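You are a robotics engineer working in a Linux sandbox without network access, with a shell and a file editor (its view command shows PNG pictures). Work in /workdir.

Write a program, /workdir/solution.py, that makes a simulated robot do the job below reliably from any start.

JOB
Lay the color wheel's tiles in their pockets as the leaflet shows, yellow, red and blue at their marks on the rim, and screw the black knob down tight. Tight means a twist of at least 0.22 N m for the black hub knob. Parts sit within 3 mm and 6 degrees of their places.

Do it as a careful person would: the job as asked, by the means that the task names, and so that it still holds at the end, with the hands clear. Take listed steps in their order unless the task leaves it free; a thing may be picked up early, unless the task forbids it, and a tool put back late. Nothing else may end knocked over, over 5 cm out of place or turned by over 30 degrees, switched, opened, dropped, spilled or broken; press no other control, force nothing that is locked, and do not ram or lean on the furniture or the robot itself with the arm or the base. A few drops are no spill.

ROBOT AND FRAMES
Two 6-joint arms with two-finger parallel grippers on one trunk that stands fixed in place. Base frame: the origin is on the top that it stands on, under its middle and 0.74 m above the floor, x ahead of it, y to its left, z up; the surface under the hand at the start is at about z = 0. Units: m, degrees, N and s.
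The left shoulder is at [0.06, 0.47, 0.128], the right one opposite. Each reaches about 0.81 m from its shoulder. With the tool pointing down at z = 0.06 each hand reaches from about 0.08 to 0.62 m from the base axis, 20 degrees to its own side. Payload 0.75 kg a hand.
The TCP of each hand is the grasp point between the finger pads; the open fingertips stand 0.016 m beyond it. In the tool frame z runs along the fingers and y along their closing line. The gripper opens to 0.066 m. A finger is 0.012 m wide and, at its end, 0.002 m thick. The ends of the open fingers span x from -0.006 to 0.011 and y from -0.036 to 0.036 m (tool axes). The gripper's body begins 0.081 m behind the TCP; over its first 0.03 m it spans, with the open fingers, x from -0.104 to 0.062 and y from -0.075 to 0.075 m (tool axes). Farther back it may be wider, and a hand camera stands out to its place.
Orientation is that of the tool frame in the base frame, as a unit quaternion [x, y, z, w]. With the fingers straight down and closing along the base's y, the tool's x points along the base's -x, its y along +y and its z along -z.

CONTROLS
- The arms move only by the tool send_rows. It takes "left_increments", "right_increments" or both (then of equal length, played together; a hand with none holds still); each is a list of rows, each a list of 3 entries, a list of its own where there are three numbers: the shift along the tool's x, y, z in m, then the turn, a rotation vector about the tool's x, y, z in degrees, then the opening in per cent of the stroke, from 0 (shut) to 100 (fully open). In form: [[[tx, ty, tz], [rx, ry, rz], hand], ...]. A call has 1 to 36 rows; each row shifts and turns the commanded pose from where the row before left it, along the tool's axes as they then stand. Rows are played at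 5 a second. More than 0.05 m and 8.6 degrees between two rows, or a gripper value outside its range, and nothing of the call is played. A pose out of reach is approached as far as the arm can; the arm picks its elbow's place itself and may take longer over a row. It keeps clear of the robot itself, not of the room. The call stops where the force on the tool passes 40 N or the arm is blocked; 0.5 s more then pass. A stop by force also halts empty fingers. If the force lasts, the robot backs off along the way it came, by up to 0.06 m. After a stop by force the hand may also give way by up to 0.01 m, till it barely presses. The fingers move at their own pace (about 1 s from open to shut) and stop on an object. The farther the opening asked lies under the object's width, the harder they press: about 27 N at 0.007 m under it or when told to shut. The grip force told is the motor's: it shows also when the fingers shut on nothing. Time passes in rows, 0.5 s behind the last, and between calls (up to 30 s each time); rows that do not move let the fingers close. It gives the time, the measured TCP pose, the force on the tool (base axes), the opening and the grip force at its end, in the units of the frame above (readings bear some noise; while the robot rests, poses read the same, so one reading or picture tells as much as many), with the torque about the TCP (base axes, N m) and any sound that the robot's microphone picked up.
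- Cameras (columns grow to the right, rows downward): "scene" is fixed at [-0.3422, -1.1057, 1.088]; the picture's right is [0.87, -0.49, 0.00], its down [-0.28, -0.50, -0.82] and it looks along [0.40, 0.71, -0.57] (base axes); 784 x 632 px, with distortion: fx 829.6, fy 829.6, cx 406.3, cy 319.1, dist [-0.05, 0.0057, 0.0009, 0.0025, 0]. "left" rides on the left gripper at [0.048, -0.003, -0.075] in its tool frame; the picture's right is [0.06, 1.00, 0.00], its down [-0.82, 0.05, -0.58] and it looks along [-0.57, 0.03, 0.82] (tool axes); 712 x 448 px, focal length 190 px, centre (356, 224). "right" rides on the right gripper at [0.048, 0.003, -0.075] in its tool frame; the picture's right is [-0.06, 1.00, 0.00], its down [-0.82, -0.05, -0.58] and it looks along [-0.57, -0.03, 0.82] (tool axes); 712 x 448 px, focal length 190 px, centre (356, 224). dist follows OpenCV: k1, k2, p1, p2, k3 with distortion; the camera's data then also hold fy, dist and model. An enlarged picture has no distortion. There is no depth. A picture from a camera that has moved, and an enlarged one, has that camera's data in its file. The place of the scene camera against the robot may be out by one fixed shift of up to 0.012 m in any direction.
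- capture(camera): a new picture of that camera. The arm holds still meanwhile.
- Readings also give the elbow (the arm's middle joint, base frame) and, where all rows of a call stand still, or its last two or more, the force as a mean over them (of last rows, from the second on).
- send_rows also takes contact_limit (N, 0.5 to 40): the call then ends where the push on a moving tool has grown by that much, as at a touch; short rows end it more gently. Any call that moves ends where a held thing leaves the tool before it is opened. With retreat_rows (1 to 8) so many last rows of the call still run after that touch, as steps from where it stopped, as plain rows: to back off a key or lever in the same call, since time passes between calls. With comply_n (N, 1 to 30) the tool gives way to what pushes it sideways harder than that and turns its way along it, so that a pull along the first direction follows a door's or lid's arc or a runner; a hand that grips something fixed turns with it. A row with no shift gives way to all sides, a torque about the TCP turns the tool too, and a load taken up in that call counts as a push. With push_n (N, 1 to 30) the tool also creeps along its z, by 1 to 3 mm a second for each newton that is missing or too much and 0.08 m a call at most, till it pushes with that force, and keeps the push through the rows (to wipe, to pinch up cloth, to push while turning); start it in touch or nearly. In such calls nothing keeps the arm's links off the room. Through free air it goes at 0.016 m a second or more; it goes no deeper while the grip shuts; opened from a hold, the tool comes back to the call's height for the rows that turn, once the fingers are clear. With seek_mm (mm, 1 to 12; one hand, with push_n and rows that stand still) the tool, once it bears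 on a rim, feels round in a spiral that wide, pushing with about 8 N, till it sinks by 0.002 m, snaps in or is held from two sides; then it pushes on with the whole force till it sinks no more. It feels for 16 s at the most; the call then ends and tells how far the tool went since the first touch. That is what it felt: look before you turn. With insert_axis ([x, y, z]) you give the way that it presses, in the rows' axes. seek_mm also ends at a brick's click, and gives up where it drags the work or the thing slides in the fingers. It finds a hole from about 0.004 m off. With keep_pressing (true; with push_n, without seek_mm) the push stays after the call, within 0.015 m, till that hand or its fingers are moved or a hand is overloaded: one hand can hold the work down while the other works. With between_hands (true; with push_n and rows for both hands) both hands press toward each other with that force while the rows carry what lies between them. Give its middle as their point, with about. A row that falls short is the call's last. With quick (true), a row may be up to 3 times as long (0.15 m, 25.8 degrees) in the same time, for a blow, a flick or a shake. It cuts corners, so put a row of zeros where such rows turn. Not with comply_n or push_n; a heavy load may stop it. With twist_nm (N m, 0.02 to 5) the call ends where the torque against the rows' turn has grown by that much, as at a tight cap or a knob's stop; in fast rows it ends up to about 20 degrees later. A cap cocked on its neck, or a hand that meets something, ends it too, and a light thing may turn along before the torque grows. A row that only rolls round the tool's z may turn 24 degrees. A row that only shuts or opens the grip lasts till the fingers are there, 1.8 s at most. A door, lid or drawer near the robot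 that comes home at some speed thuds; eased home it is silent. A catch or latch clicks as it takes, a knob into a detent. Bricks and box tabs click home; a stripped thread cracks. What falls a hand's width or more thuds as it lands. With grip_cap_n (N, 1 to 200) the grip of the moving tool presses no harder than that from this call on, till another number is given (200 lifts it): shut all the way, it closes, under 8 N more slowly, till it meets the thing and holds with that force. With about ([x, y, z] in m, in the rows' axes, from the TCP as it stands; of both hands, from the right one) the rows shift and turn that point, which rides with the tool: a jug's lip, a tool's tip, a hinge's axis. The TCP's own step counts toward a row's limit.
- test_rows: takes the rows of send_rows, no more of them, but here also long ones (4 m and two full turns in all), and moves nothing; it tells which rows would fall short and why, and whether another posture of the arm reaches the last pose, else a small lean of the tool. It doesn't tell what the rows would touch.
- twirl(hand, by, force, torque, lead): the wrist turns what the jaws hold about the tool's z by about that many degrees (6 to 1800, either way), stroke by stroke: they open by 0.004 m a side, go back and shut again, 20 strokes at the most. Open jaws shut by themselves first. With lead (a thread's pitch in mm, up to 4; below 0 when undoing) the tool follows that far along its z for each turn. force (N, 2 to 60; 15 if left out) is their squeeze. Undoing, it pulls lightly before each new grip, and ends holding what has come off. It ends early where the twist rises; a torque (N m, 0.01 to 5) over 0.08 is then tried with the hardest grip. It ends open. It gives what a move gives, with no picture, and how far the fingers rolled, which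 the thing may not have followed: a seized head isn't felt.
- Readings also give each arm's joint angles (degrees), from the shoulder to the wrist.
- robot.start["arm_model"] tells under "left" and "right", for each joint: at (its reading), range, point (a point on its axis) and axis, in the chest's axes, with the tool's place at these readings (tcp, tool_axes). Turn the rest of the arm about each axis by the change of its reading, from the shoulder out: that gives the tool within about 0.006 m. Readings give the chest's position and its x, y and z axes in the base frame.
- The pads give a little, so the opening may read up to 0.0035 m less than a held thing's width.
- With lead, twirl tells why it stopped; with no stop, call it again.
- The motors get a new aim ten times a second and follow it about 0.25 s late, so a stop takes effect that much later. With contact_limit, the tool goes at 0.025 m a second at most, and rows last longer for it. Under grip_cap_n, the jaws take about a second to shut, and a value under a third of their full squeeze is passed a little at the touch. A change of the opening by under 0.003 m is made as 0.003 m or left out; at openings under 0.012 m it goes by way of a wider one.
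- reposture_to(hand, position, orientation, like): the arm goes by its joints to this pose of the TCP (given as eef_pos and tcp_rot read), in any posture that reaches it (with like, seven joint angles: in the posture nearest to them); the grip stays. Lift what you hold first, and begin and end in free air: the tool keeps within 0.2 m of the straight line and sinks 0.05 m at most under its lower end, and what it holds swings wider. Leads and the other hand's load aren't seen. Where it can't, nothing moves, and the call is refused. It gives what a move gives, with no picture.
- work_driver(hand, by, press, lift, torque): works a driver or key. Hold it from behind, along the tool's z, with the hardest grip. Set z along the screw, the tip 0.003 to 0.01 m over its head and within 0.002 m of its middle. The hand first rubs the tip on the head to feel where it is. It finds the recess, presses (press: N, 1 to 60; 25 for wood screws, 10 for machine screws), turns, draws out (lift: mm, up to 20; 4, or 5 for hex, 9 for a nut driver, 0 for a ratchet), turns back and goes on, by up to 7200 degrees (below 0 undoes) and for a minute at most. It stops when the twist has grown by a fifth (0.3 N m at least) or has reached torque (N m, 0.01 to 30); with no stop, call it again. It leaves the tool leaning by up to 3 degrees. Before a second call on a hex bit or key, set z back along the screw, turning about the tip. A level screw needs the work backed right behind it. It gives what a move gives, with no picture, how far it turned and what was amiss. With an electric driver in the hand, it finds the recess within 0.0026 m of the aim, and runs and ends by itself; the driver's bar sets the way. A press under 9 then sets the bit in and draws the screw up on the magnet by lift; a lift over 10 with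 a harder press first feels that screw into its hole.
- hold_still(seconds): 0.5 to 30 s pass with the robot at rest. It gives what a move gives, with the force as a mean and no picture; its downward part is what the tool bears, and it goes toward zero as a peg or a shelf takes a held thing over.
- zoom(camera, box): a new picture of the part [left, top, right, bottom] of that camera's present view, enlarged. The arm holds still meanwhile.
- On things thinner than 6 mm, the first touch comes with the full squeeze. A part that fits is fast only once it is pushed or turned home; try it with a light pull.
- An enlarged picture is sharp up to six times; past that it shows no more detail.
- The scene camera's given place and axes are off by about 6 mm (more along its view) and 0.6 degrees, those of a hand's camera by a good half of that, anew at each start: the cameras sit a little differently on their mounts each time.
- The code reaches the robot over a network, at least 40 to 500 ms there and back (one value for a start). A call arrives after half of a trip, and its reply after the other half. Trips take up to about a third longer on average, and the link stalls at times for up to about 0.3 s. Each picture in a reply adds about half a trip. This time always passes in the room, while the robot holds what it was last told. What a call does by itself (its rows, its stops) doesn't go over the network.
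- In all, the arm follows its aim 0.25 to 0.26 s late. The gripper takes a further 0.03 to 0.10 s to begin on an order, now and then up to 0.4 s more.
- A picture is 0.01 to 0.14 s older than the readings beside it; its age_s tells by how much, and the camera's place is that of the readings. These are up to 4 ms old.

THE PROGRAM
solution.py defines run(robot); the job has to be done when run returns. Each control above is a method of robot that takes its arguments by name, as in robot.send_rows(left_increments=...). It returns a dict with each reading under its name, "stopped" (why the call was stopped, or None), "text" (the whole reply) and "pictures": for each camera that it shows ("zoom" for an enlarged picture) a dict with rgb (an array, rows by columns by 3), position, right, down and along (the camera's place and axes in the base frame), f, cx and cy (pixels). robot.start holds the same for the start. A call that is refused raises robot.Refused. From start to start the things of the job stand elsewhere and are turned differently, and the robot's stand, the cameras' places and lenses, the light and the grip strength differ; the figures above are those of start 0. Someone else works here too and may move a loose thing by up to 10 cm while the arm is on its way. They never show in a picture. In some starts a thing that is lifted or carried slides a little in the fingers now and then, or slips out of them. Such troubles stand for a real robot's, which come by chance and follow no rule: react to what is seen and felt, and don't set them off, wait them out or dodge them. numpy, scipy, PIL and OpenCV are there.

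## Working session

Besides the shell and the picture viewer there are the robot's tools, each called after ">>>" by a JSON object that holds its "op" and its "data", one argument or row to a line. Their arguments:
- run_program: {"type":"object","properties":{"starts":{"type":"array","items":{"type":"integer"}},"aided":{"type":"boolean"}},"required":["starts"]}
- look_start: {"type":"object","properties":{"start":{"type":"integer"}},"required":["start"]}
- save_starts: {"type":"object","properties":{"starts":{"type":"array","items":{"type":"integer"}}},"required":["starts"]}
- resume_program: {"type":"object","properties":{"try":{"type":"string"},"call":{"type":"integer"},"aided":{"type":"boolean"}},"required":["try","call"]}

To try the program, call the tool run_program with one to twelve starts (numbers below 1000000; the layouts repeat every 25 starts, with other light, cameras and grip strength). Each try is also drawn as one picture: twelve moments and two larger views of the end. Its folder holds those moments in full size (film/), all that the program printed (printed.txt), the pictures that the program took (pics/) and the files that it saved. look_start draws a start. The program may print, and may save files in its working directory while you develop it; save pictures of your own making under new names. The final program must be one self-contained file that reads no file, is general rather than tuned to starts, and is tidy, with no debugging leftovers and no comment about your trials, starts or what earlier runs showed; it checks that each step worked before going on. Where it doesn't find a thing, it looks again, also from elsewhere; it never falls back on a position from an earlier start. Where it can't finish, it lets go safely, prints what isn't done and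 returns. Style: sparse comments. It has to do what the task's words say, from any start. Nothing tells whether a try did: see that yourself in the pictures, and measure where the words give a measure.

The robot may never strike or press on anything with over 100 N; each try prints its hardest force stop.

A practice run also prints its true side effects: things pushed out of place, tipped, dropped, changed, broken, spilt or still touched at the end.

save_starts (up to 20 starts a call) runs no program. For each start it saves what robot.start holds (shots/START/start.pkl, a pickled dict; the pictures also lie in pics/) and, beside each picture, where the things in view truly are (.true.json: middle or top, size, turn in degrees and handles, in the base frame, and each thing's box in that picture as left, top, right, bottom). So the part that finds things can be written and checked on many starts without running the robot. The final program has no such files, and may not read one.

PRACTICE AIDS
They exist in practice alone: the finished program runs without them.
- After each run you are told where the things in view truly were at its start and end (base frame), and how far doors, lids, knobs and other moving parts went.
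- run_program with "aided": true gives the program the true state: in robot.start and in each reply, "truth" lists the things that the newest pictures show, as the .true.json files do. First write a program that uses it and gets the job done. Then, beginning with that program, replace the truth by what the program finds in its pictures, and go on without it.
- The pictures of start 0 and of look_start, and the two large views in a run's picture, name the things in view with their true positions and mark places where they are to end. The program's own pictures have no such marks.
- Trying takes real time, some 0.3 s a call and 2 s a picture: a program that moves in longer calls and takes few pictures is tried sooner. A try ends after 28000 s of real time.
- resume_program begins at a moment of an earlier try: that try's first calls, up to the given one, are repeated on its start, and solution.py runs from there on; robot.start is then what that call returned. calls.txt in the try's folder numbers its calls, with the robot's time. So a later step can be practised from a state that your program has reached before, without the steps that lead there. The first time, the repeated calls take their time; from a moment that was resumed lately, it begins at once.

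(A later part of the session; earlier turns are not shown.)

```bash
cd /workdir && cat src/p2.py && cat src/dev.py && cat ed.py
```

```text
class Arm:
    """One arm: its kinematics, its calibration, its moves and its camera."""

    PLAY = DEG * np.array([0.25, 0.0, 0.45, 0.22, 0.18, 0.28])
    DEADBAND = DEG * np.array([0.07, 0.05, 0.08, 0.15, 0.12, 0.15])

    def __init__(self, robot, side):
        self.robot, self.side, self.reply = robot, side, robot.start
        model = robot.start["arm_model"][side]
        chest = np.array(robot.start["chest position"])
        used = [0, 1, 3, 4, 5, 6]
        points, axes = np.array(model["point"])[used] + chest, np.array(model["axis"])[used]
        tool = frame(np.array(model["tool_axes"]).T, np.array(model["tcp"]) + chest)
        self.shoulder = points[1]
        joints = [points[1], points[2], points[4], tool[:3, 3]]
        self.links = np.linalg.norm(np.diff(joints, axis=0), axis=1)
        self.q = self.inverse(tool)
        across = rot_z(self.q[0])[:, 1]
        own_axes = [UP, across, across, points[4] - points[2], across, tool[:3, 2]]
        signs = np.sign((axes * own_axes).sum(1))
        room = DEG * (np.array(model["range"])[used] - np.array(model["at"])[used, None])
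        self.limits = np.sort(self.q[:, None] + signs[:, None] * room, axis=1)
        self.nominal_mount = invert(self.read_pose()) @ camera_frame(robot.start["pictures"][side])
        self.mount = self.nominal_mount
        self.errors = np.zeros(15)  # joint offsets, shift of the base, offset of the tool
        self.balance = np.ones(3)
        self.opening = 100.0
        self.part, self.held = None, None  # what the hand holds, and its pose in the tool
        self.leaflet = None  # where this arm's camera has the leaflet
        self.command = self.q.copy()
        self.heading = np.zeros(6)
        self.bias, self.fresh = np.zeros(6), np.zeros(6, bool)

    def forward(self, q):
        upper = rot_z(q[0]) @ rot_y(q[1])
        fore = upper @ rot_y(q[2])
        tool = fore @ rot_z(q[3]) @ rot_y(q[4]) @ rot_z(q[5])
        return frame(tool, self.shoulder + self.links @ [upper[:, 2], fore[:, 2], tool[:, 2]])

    def inverse(self, pose):
        upper, fore, hand = self.links
        x, y, z = pose[:3, 3] - hand * pose[:3, 2] - self.shoulder
        cosine = (x * x + y * y + z * z - upper ** 2 - fore ** 2) / (2 * upper * fore)
        bend = np.arccos(np.clip(cosine, -1, 1))
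        lift = (np.arctan2(np.hypot(x, y), z)
                - np.arctan2(fore * np.sin(bend), upper + fore * np.cos(bend)))
        waist = np.arctan2(y, x)
        m = (rot_z(waist) @ rot_y(lift + bend)).T @ pose[:3, :3]
        return np.array([waist, lift, bend, np.arctan2(m[1, 2], m[0, 2]),
                         np.arccos(np.clip(m[2, 2], -1, 1)), np.arctan2(m[2, 1], -m[2, 0])])

    def pose(self, q=None, errors=None):
        """Where the tool truly is at these joint readings."""
        q = self.q if q is None else q
        errors = self.errors if errors is None else errors
        return frame(None, errors[6:9]) @ self.forward(q + errors[:6]) @ nudge(errors[9:])

    def joints(self, pose):
        """The joint readings at which the tool is truly at this pose."""
        errors = self.errors
        return self.inverse(frame(None, -errors[6:9]) @ pose @ nudge(-errors[9:])) - errors[:6]

    def slack(self, q):
        """The angle left to the nearest limit of a joint or of the reach."""
        stretch = min(q[2], q[2] + self.errors[2]) - 12 * DEG
        return min((q - self.limits[:, 0]).min(), (self.limits[:, 1] - q).min(), stretch / 2,
                   q[4] - 12 * DEG, 80 * DEG - abs(q[3]), 125 * DEG - abs(q[0]))

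    @property
    def width(self):
        return self.reply[self.side + "_width"]

    @property
    def twist(self):
        """The torque against a clockwise turn of the tool, the wrist's friction included."""
        return -self.read_pose()[:3, 2] @ self.reply[self.side + "_ft_torque"]

    def read_pose(self):
        return frame(Rotation.from_quat(self.reply[self.side + "_tcp_rot"]).as_matrix(),
                     self.reply[self.side + "_eef_pos"])

    def note(self, reply):
        self.reply = reply
        self.q = self.inverse(self.read_pose())

    def lag(self, q, heading):
        """How far the soft joints rest from their command after moving this way."""
        reach = self.links[0] * np.sin(q[1]) + self.links[1] * np.sin(q[1] + q[2])
        sag, play = np.zeros(6), self.PLAY.copy()
        sag[1] = DEG * np.interp(reach, [0.1, 0.22, 0.46, 0.56], [0.0, 0.4, 1.12, 1.27])
        play[1] = DEG * np.interp(reach, [0.22, 0.46, 0.56], [0.4, 0.72, 0.85])
        sag[2] = 0.45 * DEG
        return sag + self.bias - play * heading

    def anchor(self):
        """Makes the commanded pose known by naming it outright."""
        self.heading = np.zeros(6)
        self.command = self.q - self.lag(self.q, self.heading)
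        aim = self.forward(self.command)
        with suppress(self.robot.Refused):
            self.note(self.robot.reposture_to(
                hand=self.side, position=aim[:3, 3].tolist(),
                orientation=Rotation.from_matrix(aim[:3, :3]).as_quat().tolist(),
                like=list(self.reply[self.side + "_joint angles"])))

    def follow(self, path, width=None, rest=1, touching=False):
        """Goes through these joint readings, one a row."""
        if width is not None:
            self.opening = float(np.clip(100 * width / WIDE, 0, 100))
        rows, last = [], self.q
        for q in path:
            moving = np.abs(q - last) > self.DEADBAND
            self.heading = np.where(moving, np.sign(q - last), self.heading)
            aim = np.where(moving, q - self.lag(q, self.heading), self.command)
            last = np.where(moving, q, last)
            rows += self.rows_to(aim)
        self.fresh = (last != self.q) & (not touching)
        hitch = self.play(rows + [[[0, 0, 0], [0, 0, 0], self.opening]] * rest)
        if hitch:
            raise Trouble(f"the {self.side} arm did not get there ({hitch})")

    def rows_to(self, aim):
        aim = np.clip(aim, self.limits[:, 0] + DEG, self.limits[:, 1] - DEG)
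        step = difference(self.forward(self.command), self.forward(aim))
        count = 1 + int(max(np.linalg.norm(step[:3]) / 0.048, np.linalg.norm(step[3:]) / (8.4 * DEG)))
        turn = step[3:] / count
        self.command = aim
        return [[(rot(-i * turn) @ step[:3] / count).tolist(), (turn / DEG).tolist(), self.opening]
                for i in range(count)]

    def play(self, rows, **options):
        """Sends rows. Gives the reason if they did not run to their end."""
        for i in range(0, len(rows), 36):
            self.note(self.robot.send_rows(**{self.side + "_increments": rows[i:i + 36]}, **options))
            for key in self.reply:  #D
                if key not in self.robot.start and not any(w in key for w in ('mean force', 'joints allow', 'stops so far')): print('!!', self.reply['time_s'], key, self.reply[key], self.reply[self.side + '_force'], self.width)  #D
            stopped = self.reply["stopped"]
            if stopped or "out of reach" in self.reply["text"]:
                self.heading, self.fresh = np.zeros(6), np.zeros(6, bool)
                self.command = self.q.copy() if stopped else self.q - self.lag(self.q, self.heading)
                return stopped or "out of reach"
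        return None

    def blend(self, first, last, share, position):
        """Joint readings with the tool at position and the wrist this share of the way round."""
        wrist = first + share * (last - first)
        return np.r_[self.joints(frame(self.pose(wrist)[:3, :3], position))[:5], wrist[5]]

    def line(self, first, last, step=0.03):
        """Joint readings along a straight way of the tool, with the wrist turning evenly."""
        a, b = self.pose(first)[:3, 3], self.pose(last)[:3, 3]
        turn = np.abs(last - first)
        count = 1 + int(max(np.linalg.norm(b - a) / step,
                            (abs(last[0] - first[0] - last[5] + first[5]) + turn[3:5].max() / 2) / (8 * DEG)))
        return [self.blend(first, last, s, a + s * (b - a)) for s in np.arange(1, count) / count] + [last]

    def lifted(self, q, floor):
        """These joint readings, or higher ones if the fingers or their load would be under floor."""
        pose = self.pose(q)
        lowest = FINGERTIPS if self.part is None else transform(self.held, self.part.outline)
        lack = floor - transform(pose, lowest)[:, 2].min()
        return q if lack <= 0 else np.r_[self.joints(raised(pose, lack))[:5], q[5]]

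    def swung(self, q, rise):
        """These joint readings with the TCP raised by the shoulder alone."""
        reach = np.linalg.norm((self.pose(q)[:3, 3] - self.shoulder)[:2])
        return q - [0, rise / reach, 0, 0, 0, 0]

    def go(self, goal, width=None, step=0.008, touching=False):
        self.follow(self.line(self.q, goal, step), width, touching=touching)

    def grip(self, width):
        self.follow([], width, rest=2)

    def relax(self, goal):
        """Commands the goal with no allowance for friction, so that the joints do not creep off it."""
        self.heading = np.zeros(6)
        q = np.r_[self.joints(goal)[:5], self.q[5]]
        self.play(self.rows_to(q - self.lag(q, self.heading)))

    def roll(self, angle, step, **options):
        """Turns the wrist alone, by at most step a row. Gives the reason if it was stopped."""
        count = 1 + int(abs(angle) / step)
        self.command = self.command + [0, 0, 0, 0, 0, angle]
        rows = [[[0, 0, 0], [0, 0, angle / count / DEG], self.opening]] * count
        return self.play(rows + [[[0, 0, 0], [0, 0, 0], self.opening]], **options)

    def look(self):
        view = View(self, self.robot.capture(camera=self.side)["pictures"][self.side])
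        self.q = view.q
        surprise = self.q - self.command - self.lag(self.q, self.heading)
        self.bias += 0.3 * self.fresh * np.clip(surprise, -0.6 * DEG, 0.6 * DEG)
        self.bias = np.clip(self.bias, -0.7 * DEG, 0.7 * DEG)
        self.fresh[:] = False
        dev_view(view)  #D
        return view


def camera_frame(picture):
    axes = np.array([picture["right"], picture["down"], picture["along"]]).T
    return frame(Rotation.from_matrix(axes).as_matrix(), picture["position"])


import pickle, time, traceback
np.set_printoptions(precision=1, suppress=True, linewidth=250, floatmode='fixed')
DEVU = np.r_[[1000] * 3, [1 / DEG] * 3]
DEVLOG = []
def dev_view(view):
    a = view.arm; view.n = len(DEVLOG)
    DEVLOG.append(dict(side=a.side, q=view.q, width=view.width, rgb=cv2.imencode('.png', view.rgb.astype(np.uint8))[1], f=view.f, centre=view.centre, command=a.command.copy(), heading=a.heading.copy(), reply={k: v for k, v in a.reply.items() if k not in ('pictures', 'arm_model')}))
def dev_save(job, start):
    pickle.dump(dict(start=start, views=DEVLOG, arms={a.side: dict(errors=a.errors, mount=a.mount, balance=a.balance) for a in job.arms}, board=job.board), open('log.pkl', 'wb'))
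    print('\n' * 3 + '.' * 2400)
def dev_start(robot):
    global DEVSEED
    DEVSEED = int(abs(robot.start['left_eef_pos'][0]) * 1e4)
class F:
    def __init__(s,n): s.p=f'/workdir/src/{n}.py'; s.s=open(s.p).read()
    def __enter__(s): return s
    def __exit__(s,t,*a):
        if t is None: open(s.p,'w').write(s.s)
    def rep(s,a,b,n=1):
        assert s.s.count(a)==n,(a,s.s.count(a)); s.s=s.s.replace(a,b)
    def between(s,a,b,new):
        i=s.s.index(a);j=s.s.index(b,i); s.s=s.s[:i]+new+s.s[j:]
```

```bash
cd /workdir && cat src/p3.py
```

```text
class View:
    """A hand camera's picture and the arm's posture when it was taken."""

    correction = np.eye(4)

    def __init__(self, arm, picture):
        self.arm, self.width, self.masks = arm, arm.width, {}
        self.rgb = picture["rgb"].astype(np.float32)
        self.f, self.centre = picture["f"], np.array([picture["cx"], picture["cy"]]) - 0.5
        self.q = arm.inverse(camera_frame(picture) @ invert(arm.nominal_mount))

    @property
    def tool(self):
        return self.arm.pose(self.q)

    @property
    def camera(self):
        return self.correction @ self.tool @ self.arm.mount

    def pixels(self, points):
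        """Pixels of points given in the camera's frame."""
        uv = self.centre + self.f * points[..., :2] / np.maximum(points[..., 2:], 1e-4)
        return np.clip(uv, -9000, 9000)

    def project(self, points, pose=np.eye(4)):
        return self.pixels(transform(invert(self.camera) @ pose, points))

    def ground(self, pixel, z):
        """The point at height z that a pixel shows, if it is seen steeply enough."""
        camera = self.camera
        ray = camera[:3, :3] @ np.r_[(pixel - self.centre) / self.f, 1]
        if -ray[2] < 0.4 * np.linalg.norm(ray):
            return None
        return camera[:3, 3] + ray * (z - camera[2, 3]) / ray[2]

    def fingers(self, points, side):
        return (points + [0, self.width / 2, 0]) * [1, side, 1]

    @cached_property
    def free(self):
        """1 where the hand does not cover the picture."""
        covered = np.zeros(self.rgb.shape[:2], np.uint8)
        covered[340:] = 1
        to_camera = invert(self.arm.mount)
        for side in (-1, 1):
            for part in (FINGER_EDGES.reshape(-1, 3), KNUCKLE):
                uv = self.pixels(transform(to_camera, self.fingers(part, side)))
                uv = np.vstack([uv, [uv[-1, 0], 500], [uv[0, 0], 500]])
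                cv2.fillPoly(covered, [np.int32(np.round(uv))], 1)
        return 1 - cv2.dilate(covered, np.ones((7, 7), np.uint8))

    def clear_of(self, parts, pegs_only=False):
        """1 where neither the hand nor any of these (part, pose) pairs covers the picture."""
        covered, to_camera = np.zeros_like(self.free), invert(self.camera)
        for part, pose in parts:
            seen = to_camera @ pose
            handle = np.int32(np.round(self.pixels(transform(seen, part.handle))))
            cv2.fillConvexPoly(covered, cv2.convexHull(handle), 1)
            for z in () if pegs_only else part.layers:
                uv = self.pixels(transform(seen, part.outline + z * UP))
                cv2.fillPoly(covered, [np.int32(np.round(uv))], 1)
        return self.free & (1 - cv2.dilate(covered, np.ones((5, 5), np.uint8)))

    @cached_property
    def light(self):
        grey = self.rgb.mean(2)
        return grey / np.median(grey[:150])

    @cached_property
    def white(self):
        return np.log(self.rgb.min(2) + 20)

    @cached_property
    def chroma(self):
        """Hue and colourfulness of each pixel, as a vector."""
        rgb = cv2.GaussianBlur(self.rgb, (0, 0), 0.7) * self.arm.balance.astype(np.float32)
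        r, g, b = np.moveaxis(3 * rgb / (rgb.sum(2, keepdims=True) + 20), 2, 0)
        return np.dstack([r - (g + b) / 2, 0.866 * (g - b)])

    @cached_property
    def wood(self):
        return np.clip(likeness(self.chroma, WOOD_HUE), -0.05, 0.25) / 0.25

    def shows(self, colour):
        """1 where the picture has this colour."""
        if colour not in self.masks:
            low, high, least = HUES[colour]
            a, b = np.moveaxis(self.chroma, 2, 0)
            hue = np.arctan2(b, a) / DEG
            self.masks[colour] = np.uint8((hue > low) & (hue < high) & (np.hypot(a, b) > least))
        return self.masks[colour]


def white_balance(view):
    """The gains that make the table grey."""
    uv = view.project(grid((0.3, 0.15), 0.3, 0.01, 0))
    table = sample(view.rgb, uv)[sample(view.free, uv, False) > 0]
    grey = np.median(table / (table.mean(1, keepdims=True) + 1), axis=0)
    return grey.mean() / grey


def likeness(chroma, hue):
    c, s = np.float32(np.cos(hue * DEG)), np.float32(np.sin(hue * DEG))
    return chroma[..., 0] * c + chroma[..., 1] * s - np.abs(chroma[..., 1] * c - chroma[..., 0] * s)


def sample(image, uv, smooth=True):
    maps = np.float32(uv).reshape(len(uv), -1, 2)
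    values = cv2.remap(image, maps, None, cv2.INTER_LINEAR if smooth else cv2.INTER_NEAREST)
    return values.reshape(uv.shape[:-1] + image.shape[2:])


def grid(centre, half, cell, z):
    steps = np.arange(-round(half / cell), round(half / cell) + 1) * cell
    x, y = np.meshgrid(centre[0] + steps, centre[1] + steps)
    return np.dstack([x, y, np.full_like(x, z)])


class Edges:
    """Points on a thing's edges, followed across the edge in a picture."""

    def __init__(self, view, seen, points, outward, free, span, along=None):
        along = np.cross(UP, outward) if along is None else along
        local = transform(seen, points)
        uv = view.pixels(local)
        height, width = view.rgb.shape[:2]
        keep = (uv > 4).all(1) & (uv < [width - 5, height - 5]).all(1) & (local[:, 2] > 0.01)
        keep[keep] = free[np.int32(uv[keep, 1] + 0.5), np.int32(uv[keep, 0] + 0.5)] > 0
        self.uv, local = uv[keep], local[keep]
        slope = seen[:2, :3] - (local[:, :2] / local[:, 2:])[:, :, None] * seen[2, :3]
        slope *= view.f / local[:, 2:, None]
        tangent = np.einsum("nij,nj->ni", slope, along[keep])
        normal = tangent[:, ::-1] * [-1, 1] / (np.linalg.norm(tangent, axis=1)[:, None] + 1e-9)
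        gain = np.einsum("ni,nij->nj", normal, slope)
        sign = np.sign((gain * outward[keep]).sum(1))[:, None]
        self.normal, self.gain = normal * sign, gain * sign
        self.jacobian = np.hstack([self.gain, np.cross(points[keep], self.gain)])
        self.steps = search_steps(span)

    def profile(self, image, shift=0.0):
        offsets = self.steps + np.reshape(shift, (-1, 1))
        return sample(image, self.uv[:, None] + offsets[..., None] * self.normal[:, None])

    def fall(self, image, shift=0.0):
        return sum(weight * (self.profile(image, shift - reach) - self.profile(image, shift + reach))
                   for reach, weight in ((0.5, 0.5), (1.0, 0.25)))

    def falling(self, image, least=0.04):
        return [(self.jacobian, self.fall(image) / least, 1.0)] if len(self.uv) else []


def search_steps(span):
    return np.arange(-span - 1, span + 1.01, 0.5)


def peaks(contrast, weight, span):
    """In pixels, where each row's likeliest peak of contrast lies; nan where it is under 1."""
    steps = search_steps(span)
    a, b, c = contrast[:, :-2], contrast[:, 1:-1], contrast[:, 2:]
    score = (contrast * weight)[:, 1:-1] * (b >= a) * (b >= c)
    at = np.arange(len(score)), np.argmax(score * np.exp(-0.5 * (steps[1:-1] / span) ** 2), 1)
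    fine = 0.25 * (a[at] - c[at]) / np.minimum(a[at] - 2 * b[at] + c[at], -1e-6)
    return np.where(score[at] > 1, steps[at[1] + 1] + fine, np.nan)


@dataclass
class Fit:
    pose: np.ndarray
    tried: int = 0  # edge points in view
    agreed: int = 0  # those that the picture bears out
    information: np.ndarray = None

    @property
    def share(self):
        return self.agreed / max(self.tried, 1)


def likeliest(measure, prior, sigma, span):
    """Of many poses scattered about the prior, the one whose edges lie on most contrast."""
    found = measure(prior, span)
    if not found:
        return prior
    jacobian = np.vstack([part[0] for part in found]) * sigma
    score = np.vstack([np.clip(contrast * weight, 0, 5) for _, contrast, weight in found])
    score = np.pad(cv2.GaussianBlur(score, (0, 0), 1.0, sigmaY=0.01), ((0, 0), (1, 1)))
    random, best = np.random.default_rng(0), np.zeros((1, 6))
    for scatter, keep in ((1.3, 60), (0.5, 30), (0.2, 1)):
        trials = np.vstack([best, np.resize(best, (2400, 6)) + scatter * random.normal(size=(2400, 6))])
        at = np.clip(np.int32(2 * (trials @ jacobian.T + span) + 3.5), 0, score.shape[1] - 1)
        total = score[np.arange(len(score)), at].sum(1) - 2 * (trials ** 2).sum(1)
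        best = trials[np.argsort(-total)[:keep]]
    return prior @ nudge(best[0] * sigma)


def fit_edges(measure, prior, sigma, spans, start=None):
    """Moves a pose till the edges that measure(pose, span) looks for match the picture."""
    fit = Fit(prior if start is None else start)
    for span in spans:
        found = measure(fit.pose, span)
        if not found:
            return Fit(fit.pose)
        jacobian = np.vstack([part[0] for part in found])
        offsets = np.concatenate([peaks(*part[1:], span) for part in found])
        valid = ~np.isnan(offsets)
        jacobian, offsets = jacobian[valid], offsets[valid]
        drift, step = difference(prior, fit.pose), np.zeros(6)
        for scale in np.maximum(0.45, span * np.array([0.6, 0.35, 0.2, 0.2])):
            weights = 1 / (1 + ((offsets - jacobian @ step) / scale) ** 2) / max(0.6, scale) ** 2
            information = (jacobian.T * weights) @ jacobian
            step = np.linalg.solve(information + np.diag(sigma ** -2.0),
                                   jacobian.T @ (weights * offsets) - drift / sigma ** 2)
        agreed = int((np.abs(offsets - jacobian @ step) < 1).sum())
        fit = Fit(fit.pose @ nudge(step), len(valid), agreed, information)
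    return fit


def fit_mount(views):
    """Finds where the camera sits on the hand from the outline of the fingers."""
    nominal = views[0].arm.nominal_mount
    to_camera = invert(nominal)
    shares = [np.linspace(0.2, 0.95, 14), np.linspace(0.2, 0.8, 5), np.linspace(0.03, 0.8, 16)]
    line = np.vstack([a + s[:, None] * (b - a) for (a, b), s in zip(FINGER_EDGES, shares)])
    along = np.repeat(np.diff(FINGER_EDGES, axis=1)[:, 0], [len(s) for s in shares], 0)
    outward = np.repeat([[1, 0, 0.3], [0, -1, 0], [0, -1, 0]], [len(s) for s in shares], 0)
    darks = [-np.log(view.rgb.max(2) + 40) for view in views]

    def measure(pose, span):
        found = []
        for view, dark in zip(views, darks):
            for side in (-1, 1):
                out, on = ((v * [1, side, 1]) @ nominal[:3, :3] for v in (outward, along))
                points = transform(to_camera, view.fingers(line, side))
                found += Edges(view, pose, points, out, np.ones_like(dark), span, on).falling(dark, 0.06)
        return found

    sigma = np.r_[[4 * MM] * 3, [0.35 * DEG] * 3]
    starts = [nudge(6 * MM * np.r_[axis, 0, 0, 0]) for axis in (np.zeros(3), *np.eye(3), *-np.eye(3))]
    fits = [fit_edges(measure, np.eye(4), sigma, (14, 10, 7, 4, 3, 2, 2), start) for start in starts]
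    best = max(fits, key=lambda fit: fit.agreed)
    return Fit(nominal @ invert(best.pose), best.tried, best.agreed)


@lru_cache(None)
def tile_corners(ring):
    inner, outer, peg = RINGS[ring]
    arcs = []
    for radius, way in ((outer, 1), (inner, -1)):
        half = 30 * DEG - np.arcsin(TILE_GAP / radius)
        arcs.append(radius * directions(way * np.linspace(-half, half, 2 + int(half * radius / 0.002))))
    sides = [np.linspace(a[-1], b[0], 20)[1:-1] for a, b in (arcs, arcs[::-1])]
    return np.vstack([arcs[0], sides[0], arcs[1], sides[1]]) - [peg, 0, 0]


@lru_cache(None)
def tile_edge(ring):
    corners = tile_corners(ring)
    along = np.roll(corners, -1, 0) - corners
    outward = np.cross(along, UP) / np.linalg.norm(along, axis=1)[:, None]
    return corners + along / 2 + TILE_TOP * UP, outward


def measure_tile(view, seen, tile, free, span, sunk, place=np.eye(4)):
    """Looks for a tile's outline: that of its top and side, or of the top alone if it is sunk."""
    points, outward = tile_edge(tile.ring)
    edges = Edges(view, seen, transform(place, points), outward @ place[:3, :3].T, free, span)
    if not len(edges.uv):
        return []
    inward = view.pixels(transform(seen @ place, 0.6 * points + 0.4 * TILE_TOP * UP))
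    inward = inward[(sample(free, inward, False) > 0) & (sample(view.shows(tile.colour), inward, False) > 0)]
    if len(inward) < 4:
        return [(edges.jacobian, 0 * edges.fall(view.light), 0.0)]
    face, tint = (np.median(sample(image, inward), axis=0) for image in (view.rgb, view.chroma))
    level = np.linalg.norm(face) + 20

    def tinted(shift):
        chroma = edges.profile(view.chroma, shift)
        along, across = chroma @ tint / (tint @ tint), chroma @ [tint[1], -tint[0]] / (tint @ tint)
        return np.clip(1.4 * np.minimum(along, 2.2 - along) - 1.3 * np.abs(across), 0, 1)

    def contrast(shift):
        return np.sqrt(np.linalg.norm(edges.fall(view.rgb, shift), axis=2) / level) / 0.1

    if sunk:
        unlike = np.linalg.norm(edges.profile(view.rgb, -2.0) - face, axis=2) / level
        return [(edges.jacobian, contrast(0.0), tinted(-2.5) / (1 + (unlike / 0.25) ** 2))]
    side = np.maximum(0, -TILE_TOP * edges.gain @ place[:3, 2])
    lit = np.clip(2 * np.linalg.norm(edges.profile(view.rgb, side - 1.8), axis=2) / level - 0.5, 0, 1)
    weight = tinted(-2.0) * (0.15 + 0.45 * lit + 0.4 * tinted(side - 1.8)) * (1 - 0.5 * tinted(side + 2))
    return [(edges.jacobian, 0.4 * contrast(0.0) + 0.6 * contrast(side), weight)]


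def fit_tile(views, tile, prior, sigma, span=8, sunk=False):
    def measure(pose, span):
        return [part for view, camera in zip(views, cameras) for part in measure_tile(
            view, camera @ pose, tile, view.clear_of([(tile, pose)], pegs_only=True), span, sunk)]

    cameras = [invert(view.camera) for view in views]
    return fit_edges(measure, prior, sigma, (3, 2, 2), likeliest(measure, prior, sigma, span))


@lru_cache(None)
def tile_stencils(ring):
    """A tile at each 10 degrees in 2 mm cells: positive inside, negative in a band around."""
    stencils = []
    for angle in np.arange(36) * 10 * DEG:
        inside = np.zeros((67, 67), np.uint8)
        corners = (tile_corners(ring) @ rot_z(angle).T)[:, :2] / 0.002 + 33
        cv2.fillPoly(inside, [np.int32(np.round(corners * 16))], 1, shift=4)
        band = cv2.dilate(inside, cv2.getStructuringElement(cv2.MORPH_ELLIPSE, (9, 9))) - inside
        stencils.append(np.float32(inside / inside.sum() - band / band.sum()) / 2)
    return stencils


def tile_guesses(view, colour, rings, z, free):
    """For each patch of this colour, the likeliest (score, ring, pose) of a tile lying at z."""
    shown = view.shows(colour) & free
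    signed = np.float32((2.0 * shown - 1) * free)
    _, _, stats, middles = cv2.connectedComponentsWithStats(np.uint8(shown))
    for area, middle in zip(stats[1:, 4], middles[1:]):
        spot = view.ground(middle, z + 0.006) if area > 40 else None
        if spot is None or area * (transform(invert(view.camera), spot)[2] / view.f) ** 2 < 2e-4:
            continue
        cells = grid(spot, 0.096, 0.002, z + 0.006)
        patch, guesses = sample(signed, view.project(cells)), []
        for ring in rings:
            peaks = [cv2.minMaxLoc(cv2.matchTemplate(patch, stencil, cv2.TM_CCORR))[1::2]
                     for stencil in tile_stencils(ring)]
            for k, (score, (i, j)) in enumerate(peaks):
                if score >= max(peaks[k - 1][0], peaks[(k + 1) % 36][0], 0.35):
                    guesses.append((score, ring, flat(*cells[j + 33, i + 33, :2], z, k * 10 * DEG)))
        guesses.sort(key=lambda guess: -guess[0])
        yield [guess for guess in guesses[:4] if guess[0] > guesses[0][0] - 0.15]


def silhouette(points, outward, section, eye):
    """Moves each point to that corner of the (outward, z) section which the eye sees outermost."""
    section = np.array(section)
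    ahead = ((eye - points) * outward).sum(1)
    corner = section[np.argmax((section[:, 0] - ahead[:, None]) / (eye[2] - section[:, 1]), 1)]
    return points + outward * corner[:, :1] + UP * corner[:, 1:]


@lru_cache(None)
def rib_lines():
    points, outward = [], []
    for sector in np.arange(6) * 60 * DEG:
        spoke, across = directions(sector + DEG * np.array([30, 120]))
        radii = np.r_[np.linspace(23, 43, 4), np.linspace(59, 78, 4), np.linspace(94, 112, 4)] * MM
        for side in (-1, 1):
            points.append(radii[:, None] * spoke)
            outward.append(np.tile(side * across, (len(radii), 1)))
            for radius, half in zip(RIB_RADII, (20, 24)):
                rays = directions(sector + np.linspace(-half, half, 8) * DEG)
                points.append(radius * rays)
                outward.append(side * rays)
    return np.vstack(points), np.vstack(outward)


def fit_board(view, prior, sigma, spans, laid=(), others=()):
    """Fits the ribs, the rim and the tiles laid; others are (part, pose) pairs in the way."""
    ribs, rib_sides = rib_lines()
    rays = directions(np.arange(180) * 2 * DEG)
    camera, dark = invert(view.camera), -view.light

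    def measure(pose, span):
        seen = camera @ pose
        eye = invert(seen)[:3, 3]
        lying = [(tile, pose @ tile.seat) for tile in laid]
        free = view.clear_of(lying + list(others))
        rib = silhouette(ribs, rib_sides, [(0.0015, FLOOR), (0.0015, 0.0228), (0.0003, RIB_TOP)], eye)
        hub = silhouette(HUB_RADIUS * rays[::10], rays[::10],
                         [(0, FLOOR), (0, 0.0235), (-0.002, 0.0262)], eye)
        wall = silhouette(BOARD_RADIUS * rays, rays, [(0, 0), (0, RIM_TOP)], eye)
        rim = np.vstack([BOARD_RADIUS * rays, RIM_RADIUS * rays]) + RIM_TOP * UP
        found = []
        for points, outward, image in ((np.vstack([rib, hub]), np.vstack([rib_sides, rays[::10]]), dark),
                                       (wall, rays, view.wood / 4),
                                       (rim, np.vstack([rays, -rays]), view.light)):
            found += Edges(view, seen, points, outward, free, span).falling(image)
        if len(laid) > 6:
            free = view.clear_of(lying, pegs_only=True) & view.clear_of(others)
            for tile in laid:
                found += measure_tile(view, seen, tile, free, span, True, tile.seat)
        return found

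    return fit_edges(measure, prior, sigma, spans)


def mark_scores(view, pose, yaws):
    """How well the rim's three marks show for each further turn of the board."""
    total = 0
    for colour in MARKS:
        angles = yaws[:, None] + (SECTORS[colour] + np.linspace(-5, 5, 5)) * DEG
        points = np.stack([r * directions(angles) for r in (0.125, 0.130, 0.135)], 1) + RIM_TOP * UP
        shown = np.float32(view.shows(colour) * view.free)
        total = total + sample(shown, view.project(points, pose)).mean((1, 2))
    return total


def find_board(view, rough=False, laid=(), others=()):
    """Searches the whole picture for the board; rough allows for a camera some degrees askew."""
    cells = grid((0.35, 0.15), 0.44, 0.004, RIM_TOP)
    radius = np.linalg.norm(grid((0, 0), 0.168, 0.004, 0), axis=2)
    rim, around = np.float32(np.abs(radius - 0.129) < 0.008), np.float32(np.abs(radius - 0.156) < 0.012)
    free, pivot, guesses = np.float32(view.free), frame(None, view.tool[:3, 3]), []
    for lean in [(x, y, 0) for x in (-4, 0, 4) for y in (-4, 0, 4)] if rough else [(0, 0, 0)]:
        askew = pivot @ frame(rot(DEG * np.array(lean))) @ invert(pivot)
        uv = view.project(cells, askew)
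        wood, valid = sample(view.wood * free, uv), sample(free, uv)
        inner, outer = (cv2.filter2D(wood, -1, ring, borderType=0)
                        / (cv2.filter2D(valid, -1, ring, borderType=0) + 0.2 * ring.sum())
                        for ring in (rim, around))
        _, score, _, (i, j) = cv2.minMaxLoc(inner - outer)
        guesses.append((score, askew @ flat(*cells[j, i, :2])))
    best = None
    for _, pose in sorted(guesses, key=lambda guess: -guess[0])[:4]:
        yaws = np.arange(180) * 2 * DEG
        pose = pose @ flat(0, 0, 0, yaws[np.argmax(mark_scores(view, pose, yaws))])
        sigma = spread(20, 10, 5, 10) if rough else spread(20, 1.5, 0.3, 10)
        fit = fit_board(view, pose, sigma, (12, 8, 6, 4, 3, 2, 2), laid, others)
        marks = mark_scores(view, fit.pose, np.arange(6) * 60 * DEG)
        if fit.share > 0.55 and fit.agreed > 100 and marks[0] >= max(0.5, marks.max()):
            best = fit if best is None or fit.agreed > best.agreed else best
    return best


@dataclass
class Leaflet:
    """The standing leaflet: the middle of its foot, x pointing behind it."""
    pose: np.ndarray
    half: float
    lean: float = 22 * DEG

    def distance(self, points):
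        x, y, z = transform(invert(self.pose), points).T
        lean = self.lean - 2 * DEG
        gaps = np.array([z * np.sin(lean) - x * np.cos(lean), x - WALL - 0.03,
                         np.abs(y) - self.half, z - LEAFLET_HEIGHT])
        return np.linalg.norm(np.maximum(gaps, 0), axis=0) + np.minimum(gaps.max(0), 0)


def white_step(view, pose, points, inward):
    """For each row of points, how much whiter the picture is on their inward side."""
    total = 0
    for reach in (0.002, 0.005):
        a, b = (view.project(points + side * reach * np.array(inward), pose) for side in (1, -1))
        step = np.clip(sample(view.white, a) - sample(view.white, b), -0.25, 0.25)
        total = total + (step * sample(view.free, a, False) * sample(view.free, b, False)).mean(-1)
    return total / 2


def foot_scores(view, pose, xs, half):
    x, y = np.meshgrid(xs, np.linspace(-half, half, 50), indexing="ij")
    return white_step(view, pose, np.dstack([x, y, 0 * x]), (1, 0, 0))


def side_scores(view, pose, ys, lean, side):
    y, up = np.meshgrid(ys, np.linspace(0.005, 0.13, 25), indexing="ij")
    return white_step(view, pose, np.dstack([up * np.sin(lean), y, up * np.cos(lean)]), (0, -side, 0))


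def find_leaflet(view, board):
    """Finds the white sheet's foot behind the board, and then its two sides."""
    xs, ys, leans = np.arange(0.13, 0.32, 0.002), np.arange(0.08, 0.36, 0.002), np.arange(12, 38) * DEG
    frames = [flat(*board[:2, 3], 0, yaw * DEG) for yaw in np.arange(-15, 15.1, 0.5)]
    scores = np.array([foot_scores(view, pose, xs, 0.22) for pose in frames])
    print('foot %.2f' % scores.max())  #D
    if scores.max() < 0.08:
        return None
    i, j = np.unravel_index(scores.argmax(), scores.shape)
    foot = frames[i] @ flat(xs[j], 0)
    scores = np.array([[side_scores(view, foot, side * ys, lean, side) for side in (1, -1)] for lean in leans])
    k = scores.max(2).sum(1).argmax()
    left, right = np.where(scores[k].max(1) > 0.08, ys[scores[k].argmax(1)], 0.3)
    lean = leans[k] if scores[k].max(1).min() > 0.08 else Leaflet.lean
    print('leaflet', foot[:2, 3] / MM, '%.1f' % (yaw_of(foot) / DEG), '%.3f %.3f %.0f' % (left, right, lean / DEG), scores[k].max(1) * 100)  #D
    return Leaflet(foot @ flat(0, (left - right) / 2), (left + right) / 2, lean)


def shift_leaflet(view, leaflet, side):
    """The leaflet moved to where this picture has its corner on that side."""
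    shifts, pose = np.arange(-0.024, 0.025, 0.002), leaflet.pose
    scores = foot_scores(view, pose @ flat(0, side * (leaflet.half - 0.06)), shifts, 0.06)
    print('shift x %.0f %.2f' % (shifts[scores.argmax()] / MM, scores.max()), end=' ')  #D
    pose = pose @ flat(shifts[scores.argmax()] if scores.max() > 0.1 else 0, 0)
    scores = side_scores(view, pose, side * leaflet.half + shifts, leaflet.lean, side)
    print('y %.0f %.2f' % (shifts[scores.argmax()] / MM, scores.max()))  #D
    pose = pose @ flat(0, shifts[scores.argmax()] if scores.max() > 0.1 else 0)
    return Leaflet(pose, leaflet.half, leaflet.lean)


def fit_knob(views, prior, sigma, span):
    """Fits the dark outline of the knob's flange and head."""
    rays = directions(np.arange(48) * 7.5 * DEG)
    bodies = ((FLANGE_RADIUS, 0, FLANGE_TOP), (HEAD_RADIUS, HEAD_BOTTOM, KNOB_TOP - 0.001),
              (0.009, FLANGE_TOP, HEAD_BOTTOM))

    def measure(pose, span):
        found = []
        for view in views:
            seen = invert(view.camera) @ pose
            eye = invert(seen)[:3, 3]
            for body in bodies[:2]:
                radius, low, high = body
                points = silhouette(radius * rays, rays, [(0, low), (0, high)], eye)
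                alone = np.ones(len(rays), bool)
                for other, *heights in set(bodies) - {body}:
                    for z in np.linspace(*heights, 4):
                        crossing = points + (eye - points) * ((z - points[:, 2:]) / (eye[2] - points[:, 2:]))
                        alone &= np.hypot(crossing[:, 0], crossing[:, 1]) > other + 0.001
                edges = Edges(view, seen, points[alone], rays[alone], view.free, span)
                found += edges.falling(-np.log(view.rgb.max(2) + 40), 0.06)
        return found

    return fit_edges(measure, prior, sigma, (3, 2, 2), likeliest(measure, prior, sigma, span))


def knob_guesses(view, z, free):
    """Poses of a knob standing at z under each dark patch of about its size."""
    grey = cv2.GaussianBlur(view.rgb.max(2), (0, 0), 1)
    size = 2 * int(0.035 * view.f / (view.camera[2, 3] - z)) + 1
    around = cv2.morphologyEx(grey, cv2.MORPH_CLOSE, np.ones((2 * size + 1,) * 2, np.uint8))
    dark = np.uint8((grey < 0.6 * around) & (np.linalg.norm(view.chroma, axis=2) < 0.3)) & free
    dark = cv2.morphologyEx(dark, cv2.MORPH_OPEN, np.ones((5, 5), np.uint8))
    _, _, stats, middles = cv2.connectedComponentsWithStats(dark)
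    for area, middle in zip(stats[1:, 4], middles[1:]):
        spot = view.ground(middle, z + 0.014)
        if spot is not None and 6e-4 < area * (transform(invert(view.camera), spot)[2] / view.f) ** 2 < 4e-3:
            yield flat(spot[0], spot[1], z)


def calibrate(arm, sightings, board=None):
    """Fits the arm's errors, and the board's pose unless given, to (view, seen, information)."""
    sigma = np.r_[[3 * DEG] * 6, 20 * MM, 20 * MM, 4 * MM, [0.7 * MM] * 3, [0.3 * DEG] * 3]
    noise = np.diag(spread(0.3, 0.5, 0.06, 0.06) ** 2)
    roots = [np.linalg.cholesky(np.linalg.inv(4 * np.linalg.inv(information) + noise)).T
             for _, _, information in sightings]

    def misses(x):
        pose = flat(x[15], x[16], 0, x[17]) if board is None else board
        return [difference(arm.pose(view.q, x[:15]) @ arm.mount @ seen, pose)
                for view, seen, _ in sightings]

    def residuals(x):
        return np.concatenate([x[:15] / sigma] + [root @ miss for root, miss in zip(roots, misses(x))])

    first = sightings[0][0].camera @ sightings[0][1]
    start = np.r_[arm.errors, first[:2, 3], yaw_of(first)][:18 if board is None else 15]
    x = least_squares(residuals, start, loss="soft_l1", f_scale=2, x_scale=0.01).x
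    arm.errors = x[:15]
    worst = [np.linalg.norm(root @ miss) for root, miss in zip(roots, misses(x))]
    return (flat(x[15], x[16], 0, x[17]) if board is None else board), np.array(worst)
```

```bash
cd /workdir && sed -n 1,340p src/p4.py
```

```text
class Part:
    """A loose part: where it was seen, how well, and the grasps that failed on it."""

    def __init__(self):
        self.pose, self.rating, self.failed = None, 0.0, []


class Tile(Part):
    grip_point = (0.003, 0.0275)  # the peg's x in the tool, the TCP's height on it
    opening, thickness = 0.030, (0.006, 0.015)
    hover, entry, bevel, home = 0.009, 0.003, 0.0038, 0.0016  # heights over the pocket's floor
    handle, layers = circles(PEG_RADIUS, (TILE_TOP, PEG_TOP)), (0.003, 0.0055, TILE_TOP)

    def __init__(self, ring, colour):
        super().__init__()
        self.ring, self.colour, self.name = ring, colour, f"{ring} {colour} tile"
        self.pocket = flat(0, 0, 0, SECTORS[colour] * DEG) @ flat(RINGS[ring][2], 0, FLOOR)
        self.outline = tile_corners(ring)
        self.seat = None  # its pose on the board, once it is laid

    def fit(self, views, prior, sigma, span=8, sunk=False):
        return fit_tile(views, self, prior, sigma, span, sunk)

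    def overhang(self, miss):
        """How far a pose that misses the pocket by this much puts an edge over its wall."""
        points, outward = tile_edge(self.ring)
        return (((miss[:3] + np.cross(miss[3:] * UP, points)) * outward).sum(1)).max()


class Knob(Part):
    name = "knob"
    grip_point = (0.0, 0.034)
    opening, thickness = 0.046, (0.023, 0.033)
    hover, entry, bevel, home = 0.014, 0.006, 0.003, 0.003
    pocket = flat(0, 0, THREAD_TOP)
    outline, layers = circles(FLANGE_RADIUS, [0], 24), (0, FLANGE_TOP)
    handle = circles(HEAD_RADIUS, (FLANGE_TOP, KNOB_TOP))

    def fit(self, views, prior, sigma, span=8, sunk=False):
        return fit_knob(views, prior, np.r_[sigma[:5], 1e-4], span)

    def overhang(self, miss):
        return np.hypot(miss[0], miss[1])


@lru_cache(None)
def hand_points():
    points = []
    for z, half in HAND_SECTIONS.items():
        ring = np.array([(x, y, z) for x, y in half] + [(x, -y, z) for x, y in half[::-1]])
        points += [ring + share * (np.roll(ring, -1, 0) - ring) for share in (0, 1 / 3, 2 / 3)]
    return np.vstack(points)


class Job:
    def __init__(self, robot):
        self.arms = [Arm(robot, "left"), Arm(robot, "right")]
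        self.active = None
        self.tiles = [Tile(ring, colour) for ring in RINGS for colour in SECTORS]
        self.knob, self.tight = Knob(), False
        self.board = None
        self.expect_leaflet(Leaflet(flat(0.46, 0), 1.0))

    def expect_leaflet(self, leaflet):
        for arm in self.arms:
            arm.leaflet = leaflet

    @property
    def laid(self):
        return [tile for tile in self.tiles if tile.seat is not None]

    def nearest_arm(self, point):
        return min(self.arms, key=lambda arm: np.linalg.norm(point - arm.shoulder))

    def by_pots(self, pose):
        return pose[1, 3] < self.board[1, 3] - POTS

    # Moving about

    def clearance(self, arm, pose):
        """The distance from the hand and its load to the leaflet, the wall, the trunk or the arm's foot."""
        points = hand_points()
        if arm.part is not None:
            points = np.vstack([points, transform(arm.held, arm.part.outline)])
        points = transform(pose, points)
        wall = arm.leaflet.pose[0, 3] + WALL - points[:, 0]
        trunk = np.hypot(points[:, 0] + 0.01, points[:, 1]) - TRUNK_RADIUS
        foot = np.linalg.norm((points - arm.shoulder)[:, :2], axis=1) - FOOT_RADIUS
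        return np.min([arm.leaflet.distance(points), wall, trunk, foot])

    def routes(self, arm, a, b):
        """Ways from a to b as lists of (share of the wrist's turn, point), simplest first."""
        leaflet = arm.leaflet.pose

        def exits(point):
            aside = point + [0, 0.025 * np.sign(point[1] - leaflet[1, 3]), 0]
            back = [min(0, leaflet[0, 3] - 0.13 - point[0]), 0, 0]
            radial = (point - arm.shoulder) * [1, 1, 0]
            if np.linalg.norm(radial) < 0.24:
                return [[], [point + radial * (0.28 / np.linalg.norm(radial) - 1)]]
            return [[], [point + back], [aside, aside + back]] if back[0] else [[]]

        hub = np.r_[arm.shoulder[:2] + [0.24, -0.25 * arm.shoulder[1]], (a[2] + b[2]) / 2]
        routes = []
        for out in exits(a):
            for home in exits(b):
                first, last = ([a] + out)[-1], ([b] + home)[-1]
                for middle in ([], [(0.5, (first + last) / 2 - [0.08, 0, 0])], [(1, first)], [(0, last)],
                               [(0.5, hub)], [(0, hub), (1, hub)]):
                    routes.append([(0, p) for p in out] + middle + [(1, p) for p in home[::-1]])
        return sorted(routes, key=len)

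    def travel(self, arm, goal, floor, width=None, step=0.045):
        """Goes to goal, no lower than floor on the way and clear of what stands tall."""
        if self.active not in (None, arm):
            self.park(self.active)
        self.active = arm
        end = arm.joints(goal)
        if arm.slack(end) < -3 * DEG or self.clearance(arm, goal) < -0.005:
            raise Trouble(f"the place is out of the {arm.side} arm's reach")
        first, last = arm.lifted(arm.q, floor), arm.lifted(end, floor)
        ends = [(arm.pose(q), self.clearance(arm, arm.pose(q))) for q in (first, last)]

        def margin(q):
            pose = arm.pose(q)
            need = min(0.04, *(room - 0.002 + 0.25 * np.linalg.norm((pose - near)[:3, 3]) for near, room in ends))
            return min(self.clearance(arm, pose) - need, arm.slack(q) + 3 * DEG)

        best = (-np.inf, None)
        for route in self.routes(arm, *(pose[:3, 3] for pose, _ in ends)):
            stops = [first] + [arm.blend(first, last, s, p) for s, p in route] + [last]
            path = [arm.lifted(q, floor) for p, n in zip(stops, stops[1:]) for q in [p] + arm.line(p, n, step)]
            best = max(best, (min(map(margin, path)), path), key=lambda item: item[0])
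            if best[0] >= 0:
                break
        if best[0] < 0: print('tight route %.1f' % (best[0] / MM), [round(e[1] / MM) for e in ends])  #D
        arm.follow(arm.line(arm.q, first, 0.015) + best[1] + arm.line(last, end, 0.015), width)

    def park(self, arm):
        self.active = None
        self.travel(arm, frame(DOWN, arm.shoulder * [1, 0.95, 0] + [0.24, 0, 0.2]), 0.11, WIDE)
        self.active = None

    def look_at(self, arm, point, height, yaw=None, lean=0):
        """A picture of a point from about this height, as nearly from above as can be."""
        yaw = yaw_of(arm.pose() @ frame(DOWN)) if yaw is None else yaw
        toward = np.arctan2(*(arm.shoulder - point)[1::-1])
        options = [(abs(tilt - lean) + 0.15 * abs(turn) + 0.05 * abs(side), tilt, turn, side)
                   for tilt in (0, 15, 30, 45, 60) for turn in range(-180, 180, 20)
                   for side in (range(-180, 180, 45) if tilt else [0])]
        for _, tilt, turn, side in sorted(options):
            tip = rot(tilt * DEG * directions(np.array(toward + (side + 90) * DEG)))
            pose = (frame(tip @ rot_z(yaw + turn * DEG) @ DOWN, point)
                    @ flat(0.075 * height - 0.042, 0, -height))
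            if (arm.slack(arm.joints(pose)) > 4 * DEG and self.clearance(arm, pose) > 0.025
                    and pose[2, 3] > CLEAR + 0.02 + 0.0005 * tilt):
                try:
                    self.travel(arm, pose, min(0.11, pose[2, 3] - 0.03), WIDE)
                except Trouble:
                    arm.anchor()
                return arm.look()
        return None

    # Looking

    def calibrate(self, arm):
        """Learns the camera's mount and the arm's errors, and at first the board's place."""
        known, side = self.board, np.sign(arm.shoulder[1])
        views, fit = [], None
        for x, y in ((0.3, 0.2), (0.3, 0.0), (0.3, 0.4), (0.45, 0.2), (0.15, 0.2), (0.3, -0.2)):
            point = np.array([x, y, 0]) if known is None or views else known[:3, 3]
            view = self.look_at(arm, point, 0.26, yaw=0.0 if known is None else -side * 60 * DEG)
            if view is None:
                continue
            views.append(view)
            arm.mount = fit_mount(views[-3:]).pose
            if len(views) == 1:
                arm.balance = white_balance(view)
            fit = find_board(view, rough=True)
            if fit:
                break
        if not fit:
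            raise Trouble("the board was not found")
        sightings = [(view, invert(view.camera) @ fit.pose, fit.information)]
        self.board, _ = calibrate(arm, sightings, known)
        if known is None:
            self.expect_leaflet(Leaflet(flat(self.board[0, 3] + 0.14, self.board[1, 3]), 0.31))
        facing = np.arctan2(*(self.board[:3, 3] - arm.shoulder)[1::-1])
        plan = ((-120, 0.16, 45), (-60, 0.11, 0), (0, 0.22, 30), (60, 0.11, 0), (120, 0.13, 0), (30, 0.3, 45))
        for turn, height, lean in plan:
            view = self.look_at(arm, self.board[:3, 3] + RIM_TOP * UP, height, facing + turn * DEG, lean)
            view = view or self.look_at(arm, self.board[:3, 3], 0.3, facing + turn * DEG, lean)
            fit = view and find_board(view, rough=len(sightings) < 4)
            if fit:
                views.append(view)
                sightings.append((view, invert(view.camera) @ fit.pose, fit.information))
                self.board, misses = calibrate(arm, sightings, known)
                print('cal', arm.side, view.n, view.q / DEG, '%.2f %d' % (fit.share, fit.agreed), misses)  #D
        mount = fit_mount(views[:4])
        arm.mount = mount.pose
        self.board, misses = calibrate(arm, sightings, known)
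        print('CAL %.2f' % mount.share, arm.errors[:6] / DEG, arm.errors[6:12] / MM, self.board[:2, 3] / MM, yaw_of(self.board) / DEG, misses)  #D
        return views[0]

    def hidden(self, view, point):
        return view.arm.leaflet.distance(np.linspace(point + 0.02 * UP, view.camera[:3, 3], 30)).min() < 0

    def guesses(self, view, colour, rings, z):
        """Poses of tiles of this colour, patch by patch, that are neither laid nor on the leaflet."""
        free = view.clear_of([(tile, self.board @ tile.seat) for tile in self.laid if tile.colour == colour])
        for guesses in tile_guesses(view, colour, rings, z, free):
            yield [guess for guess in guesses if not self.hidden(view, guess[2][:3, 3])]

    def on_table(self, pose):
        return BOARD_RADIUS < np.linalg.norm((pose - self.board)[:2, 3]) < 0.65 and pose[2, 3] < 0.004

    def note_tiles(self, view):
        """Notes the tiles that lie flat on the table, where this picture shows them best so far."""
        for colour in SECTORS:
            wanted = {tile.ring: tile for tile in self.tiles if tile.colour == colour and tile.seat is None}
            for guesses in self.guesses(view, colour, tuple(wanted), 0.0) if wanted else ():
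                found = []
                for score, ring, pose in guesses:
                    offset = pose[:3, 3] - view.camera[:3, 3]
                    slant = np.arctan2(np.hypot(*offset[:2]), -offset[2])
                    if slant < 56 * DEG and score > 0.55 and self.on_table(pose):
                        fit = wanted[ring].fit([view], pose, spread(6, 1, 0.2, 10))
                        if fit.share > 0.8 and fit.tried > 0.6 * len(tile_corners(ring)):
                            rating = 2 * fit.share + score - np.linalg.norm(offset) - 0.2 * slant
                            found.append((rating, wanted[ring], fit.pose))
                if found:
                    rating, tile, pose = max(found, key=lambda item: item[0])
                    if rating > tile.rating:
                        tile.pose, tile.rating = levelled(pose), rating

    def note_knob(self, view):
        for pose in knob_guesses(view, 0, view.free):
            if self.on_table(pose) and not self.hidden(view, pose[:3, 3]):
                fit = self.knob.fit([view], pose, spread(8, 1, 0.2, 0))
                rating = 2 * fit.share - np.linalg.norm((pose - view.camera)[:3, 3])
                if fit.share > .6: print('knob?', view.n, fit.pose[:3, 3] / MM, '%.2f %d' % (fit.share, fit.tried))  #D
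                if fit.share > 0.75 and fit.tried > 30 and rating > self.knob.rating:
                    self.knob.pose, self.knob.rating = levelled(fit.pose), rating

    def note(self, view):
        if view is not None:
            self.note_tiles(view)
            self.note_knob(view)

    def survey(self, arm, shift=0.0):
        y = 0.4 + shift if arm.side == "left" else -0.1 - shift
        for x in (0.55, 0.35, 0.16):
            point = np.array([x, y + (x - 0.35) * (0.5 if arm.side == "left" else -0.4), 0])
            self.note(self.look_at(arm, point, 0.25, np.pi if shift else 0.0))

    def find_fallen(self, part, views):
        """Finds a part that lies askew or on the board, from two pictures."""
        best = Fit(None)
        for view in views:
            for z in np.arange(0.004, 0.04, 0.008):
                if part is self.knob:
                    poses = list(knob_guesses(view, z, view.free))
                else:
                    poses = [guess[2] for guesses in self.guesses(view, part.colour, (part.ring,), z)
                             for guess in guesses[:2]]
                for pose in poses:
                    fit = part.fit(views, pose, spread(5, 5, 7, 10), 12)
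                    fit = part.fit(views, fit.pose, spread(2, 2, 4, 4))
                    if fit.share > 0.7 and fit.agreed > max(best.agreed, 0.9 * len(part.outline)):
                        best = fit
        if best.pose is not None: print(' fallen %.2f %d' % (best.share, best.tried), best.pose[:3, 3] / MM, tilt_of(best.pose) / DEG)  #D
        part.pose = best.pose

    def search(self, part):
        """Looks for a part where it was last, then on the board, then all over the table."""
        places = [self.board] if part.pose is None else [part.pose, self.board]
        part.pose, part.rating = None, 0.0
        for place in places:
            point, views = place[:3, 3] * [1, 1, 0], []
            arm = self.nearest_arm(point)
            for height in (0.17, 0.2):
                yaw = yaw_of(arm.pose() @ frame(DOWN)) + np.pi * len(views)
                view = self.look_at(arm, point, height, yaw) or self.look_at(arm, point, 0.3, yaw)
                print(' search', view and view.n)  #D
                self.note(view)
                if part.pose is not None:
                    return
                views += [view] if view else []
            self.find_fallen(part, views)
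            if part.pose is not None:
                return
        for shift in (0.0, 0.1):
            for arm in self.arms:
                self.survey(arm, shift)
                if part.pose is not None:
                    return
        raise Trouble(f"the {part.name} was not found")

    def track_board(self, view, others=()):
        """The board's pose as this picture has it."""
        fit = fit_board(view, self.board, spread(3, 1, 0.15, 1.5), (5, 3, 2, 2), self.laid, others)
        self.dbg = fit, difference(self.board, fit.pose)  #D
        if fit.share < 0.55 or fit.agreed < 40:
            print(' board? %.2f %d' % (fit.share, fit.tried), view.n)  #D
            fit = find_board(view, False, self.laid, others)
            if not fit:
                raise Trouble("the board was lost from view")
        self.board = levelled(fit.pose)
        return fit.pose

    def find_held(self, view, arm, first, sunk):
        """The held part's pose in the tool, or None; it may have slid or turned in the fingers."""
        part, felt = arm.part, view.tool @ arm.held
        sigma = spread(1.5, 1.5, 1.5, 4) if first else spread(1, 0.8, 2.5 if sunk else 0.8, 4)
        fit = part.fit([view], felt, sigma, 7, sunk)
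        for turn in (0, 25, -25, 50, -50, 75, -75):
            if fit.share > (0.6 if turn else 0.85):
                break
            wide = part.fit([view], felt @ flat(0, 0, 0, turn * DEG), spread(3, 2, 3, 12), 14, sunk)
            print('  wide %.2f %.2f' % (fit.share, wide.share), difference(felt, wide.pose) * DEVU)  #D
            if wide.share > max(fit.share + 0.15, 0.7) and wide.agreed > fit.agreed + 4:
                fit, first = wide, not sunk
        self.dbg2 = fit, difference(felt, fit.pose)  #D
        if fit.share < 0.5:
            return None
        if first:
            arm.held = invert(view.tool) @ fit.pose
        return invert(view.tool) @ fit.pose

    def seat_of(self, tile, view, board):
        """The tile's pose on the board if this picture shows it in its pocket."""
        pocket = board @ tile.pocket
        fit = tile.fit([view], pocket, spread(1.5, 0.3, 0.2, 2.5), 5, sunk=True)
        miss = difference(pocket, fit.pose)
        print(' seat', tile.name, view.n, '%.2f %d' % (fit.share, fit.tried), miss * DEVU, '%.1f' % (tile.overhang(miss) / MM))  #D
        if fit.share > 0.6 and tile.overhang(miss) < 1.6 * MM:
            return tile.pocket @ flat(*miss[:2], 0, miss[5])
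        return None

    def is_seated(self, tile, arm):
```

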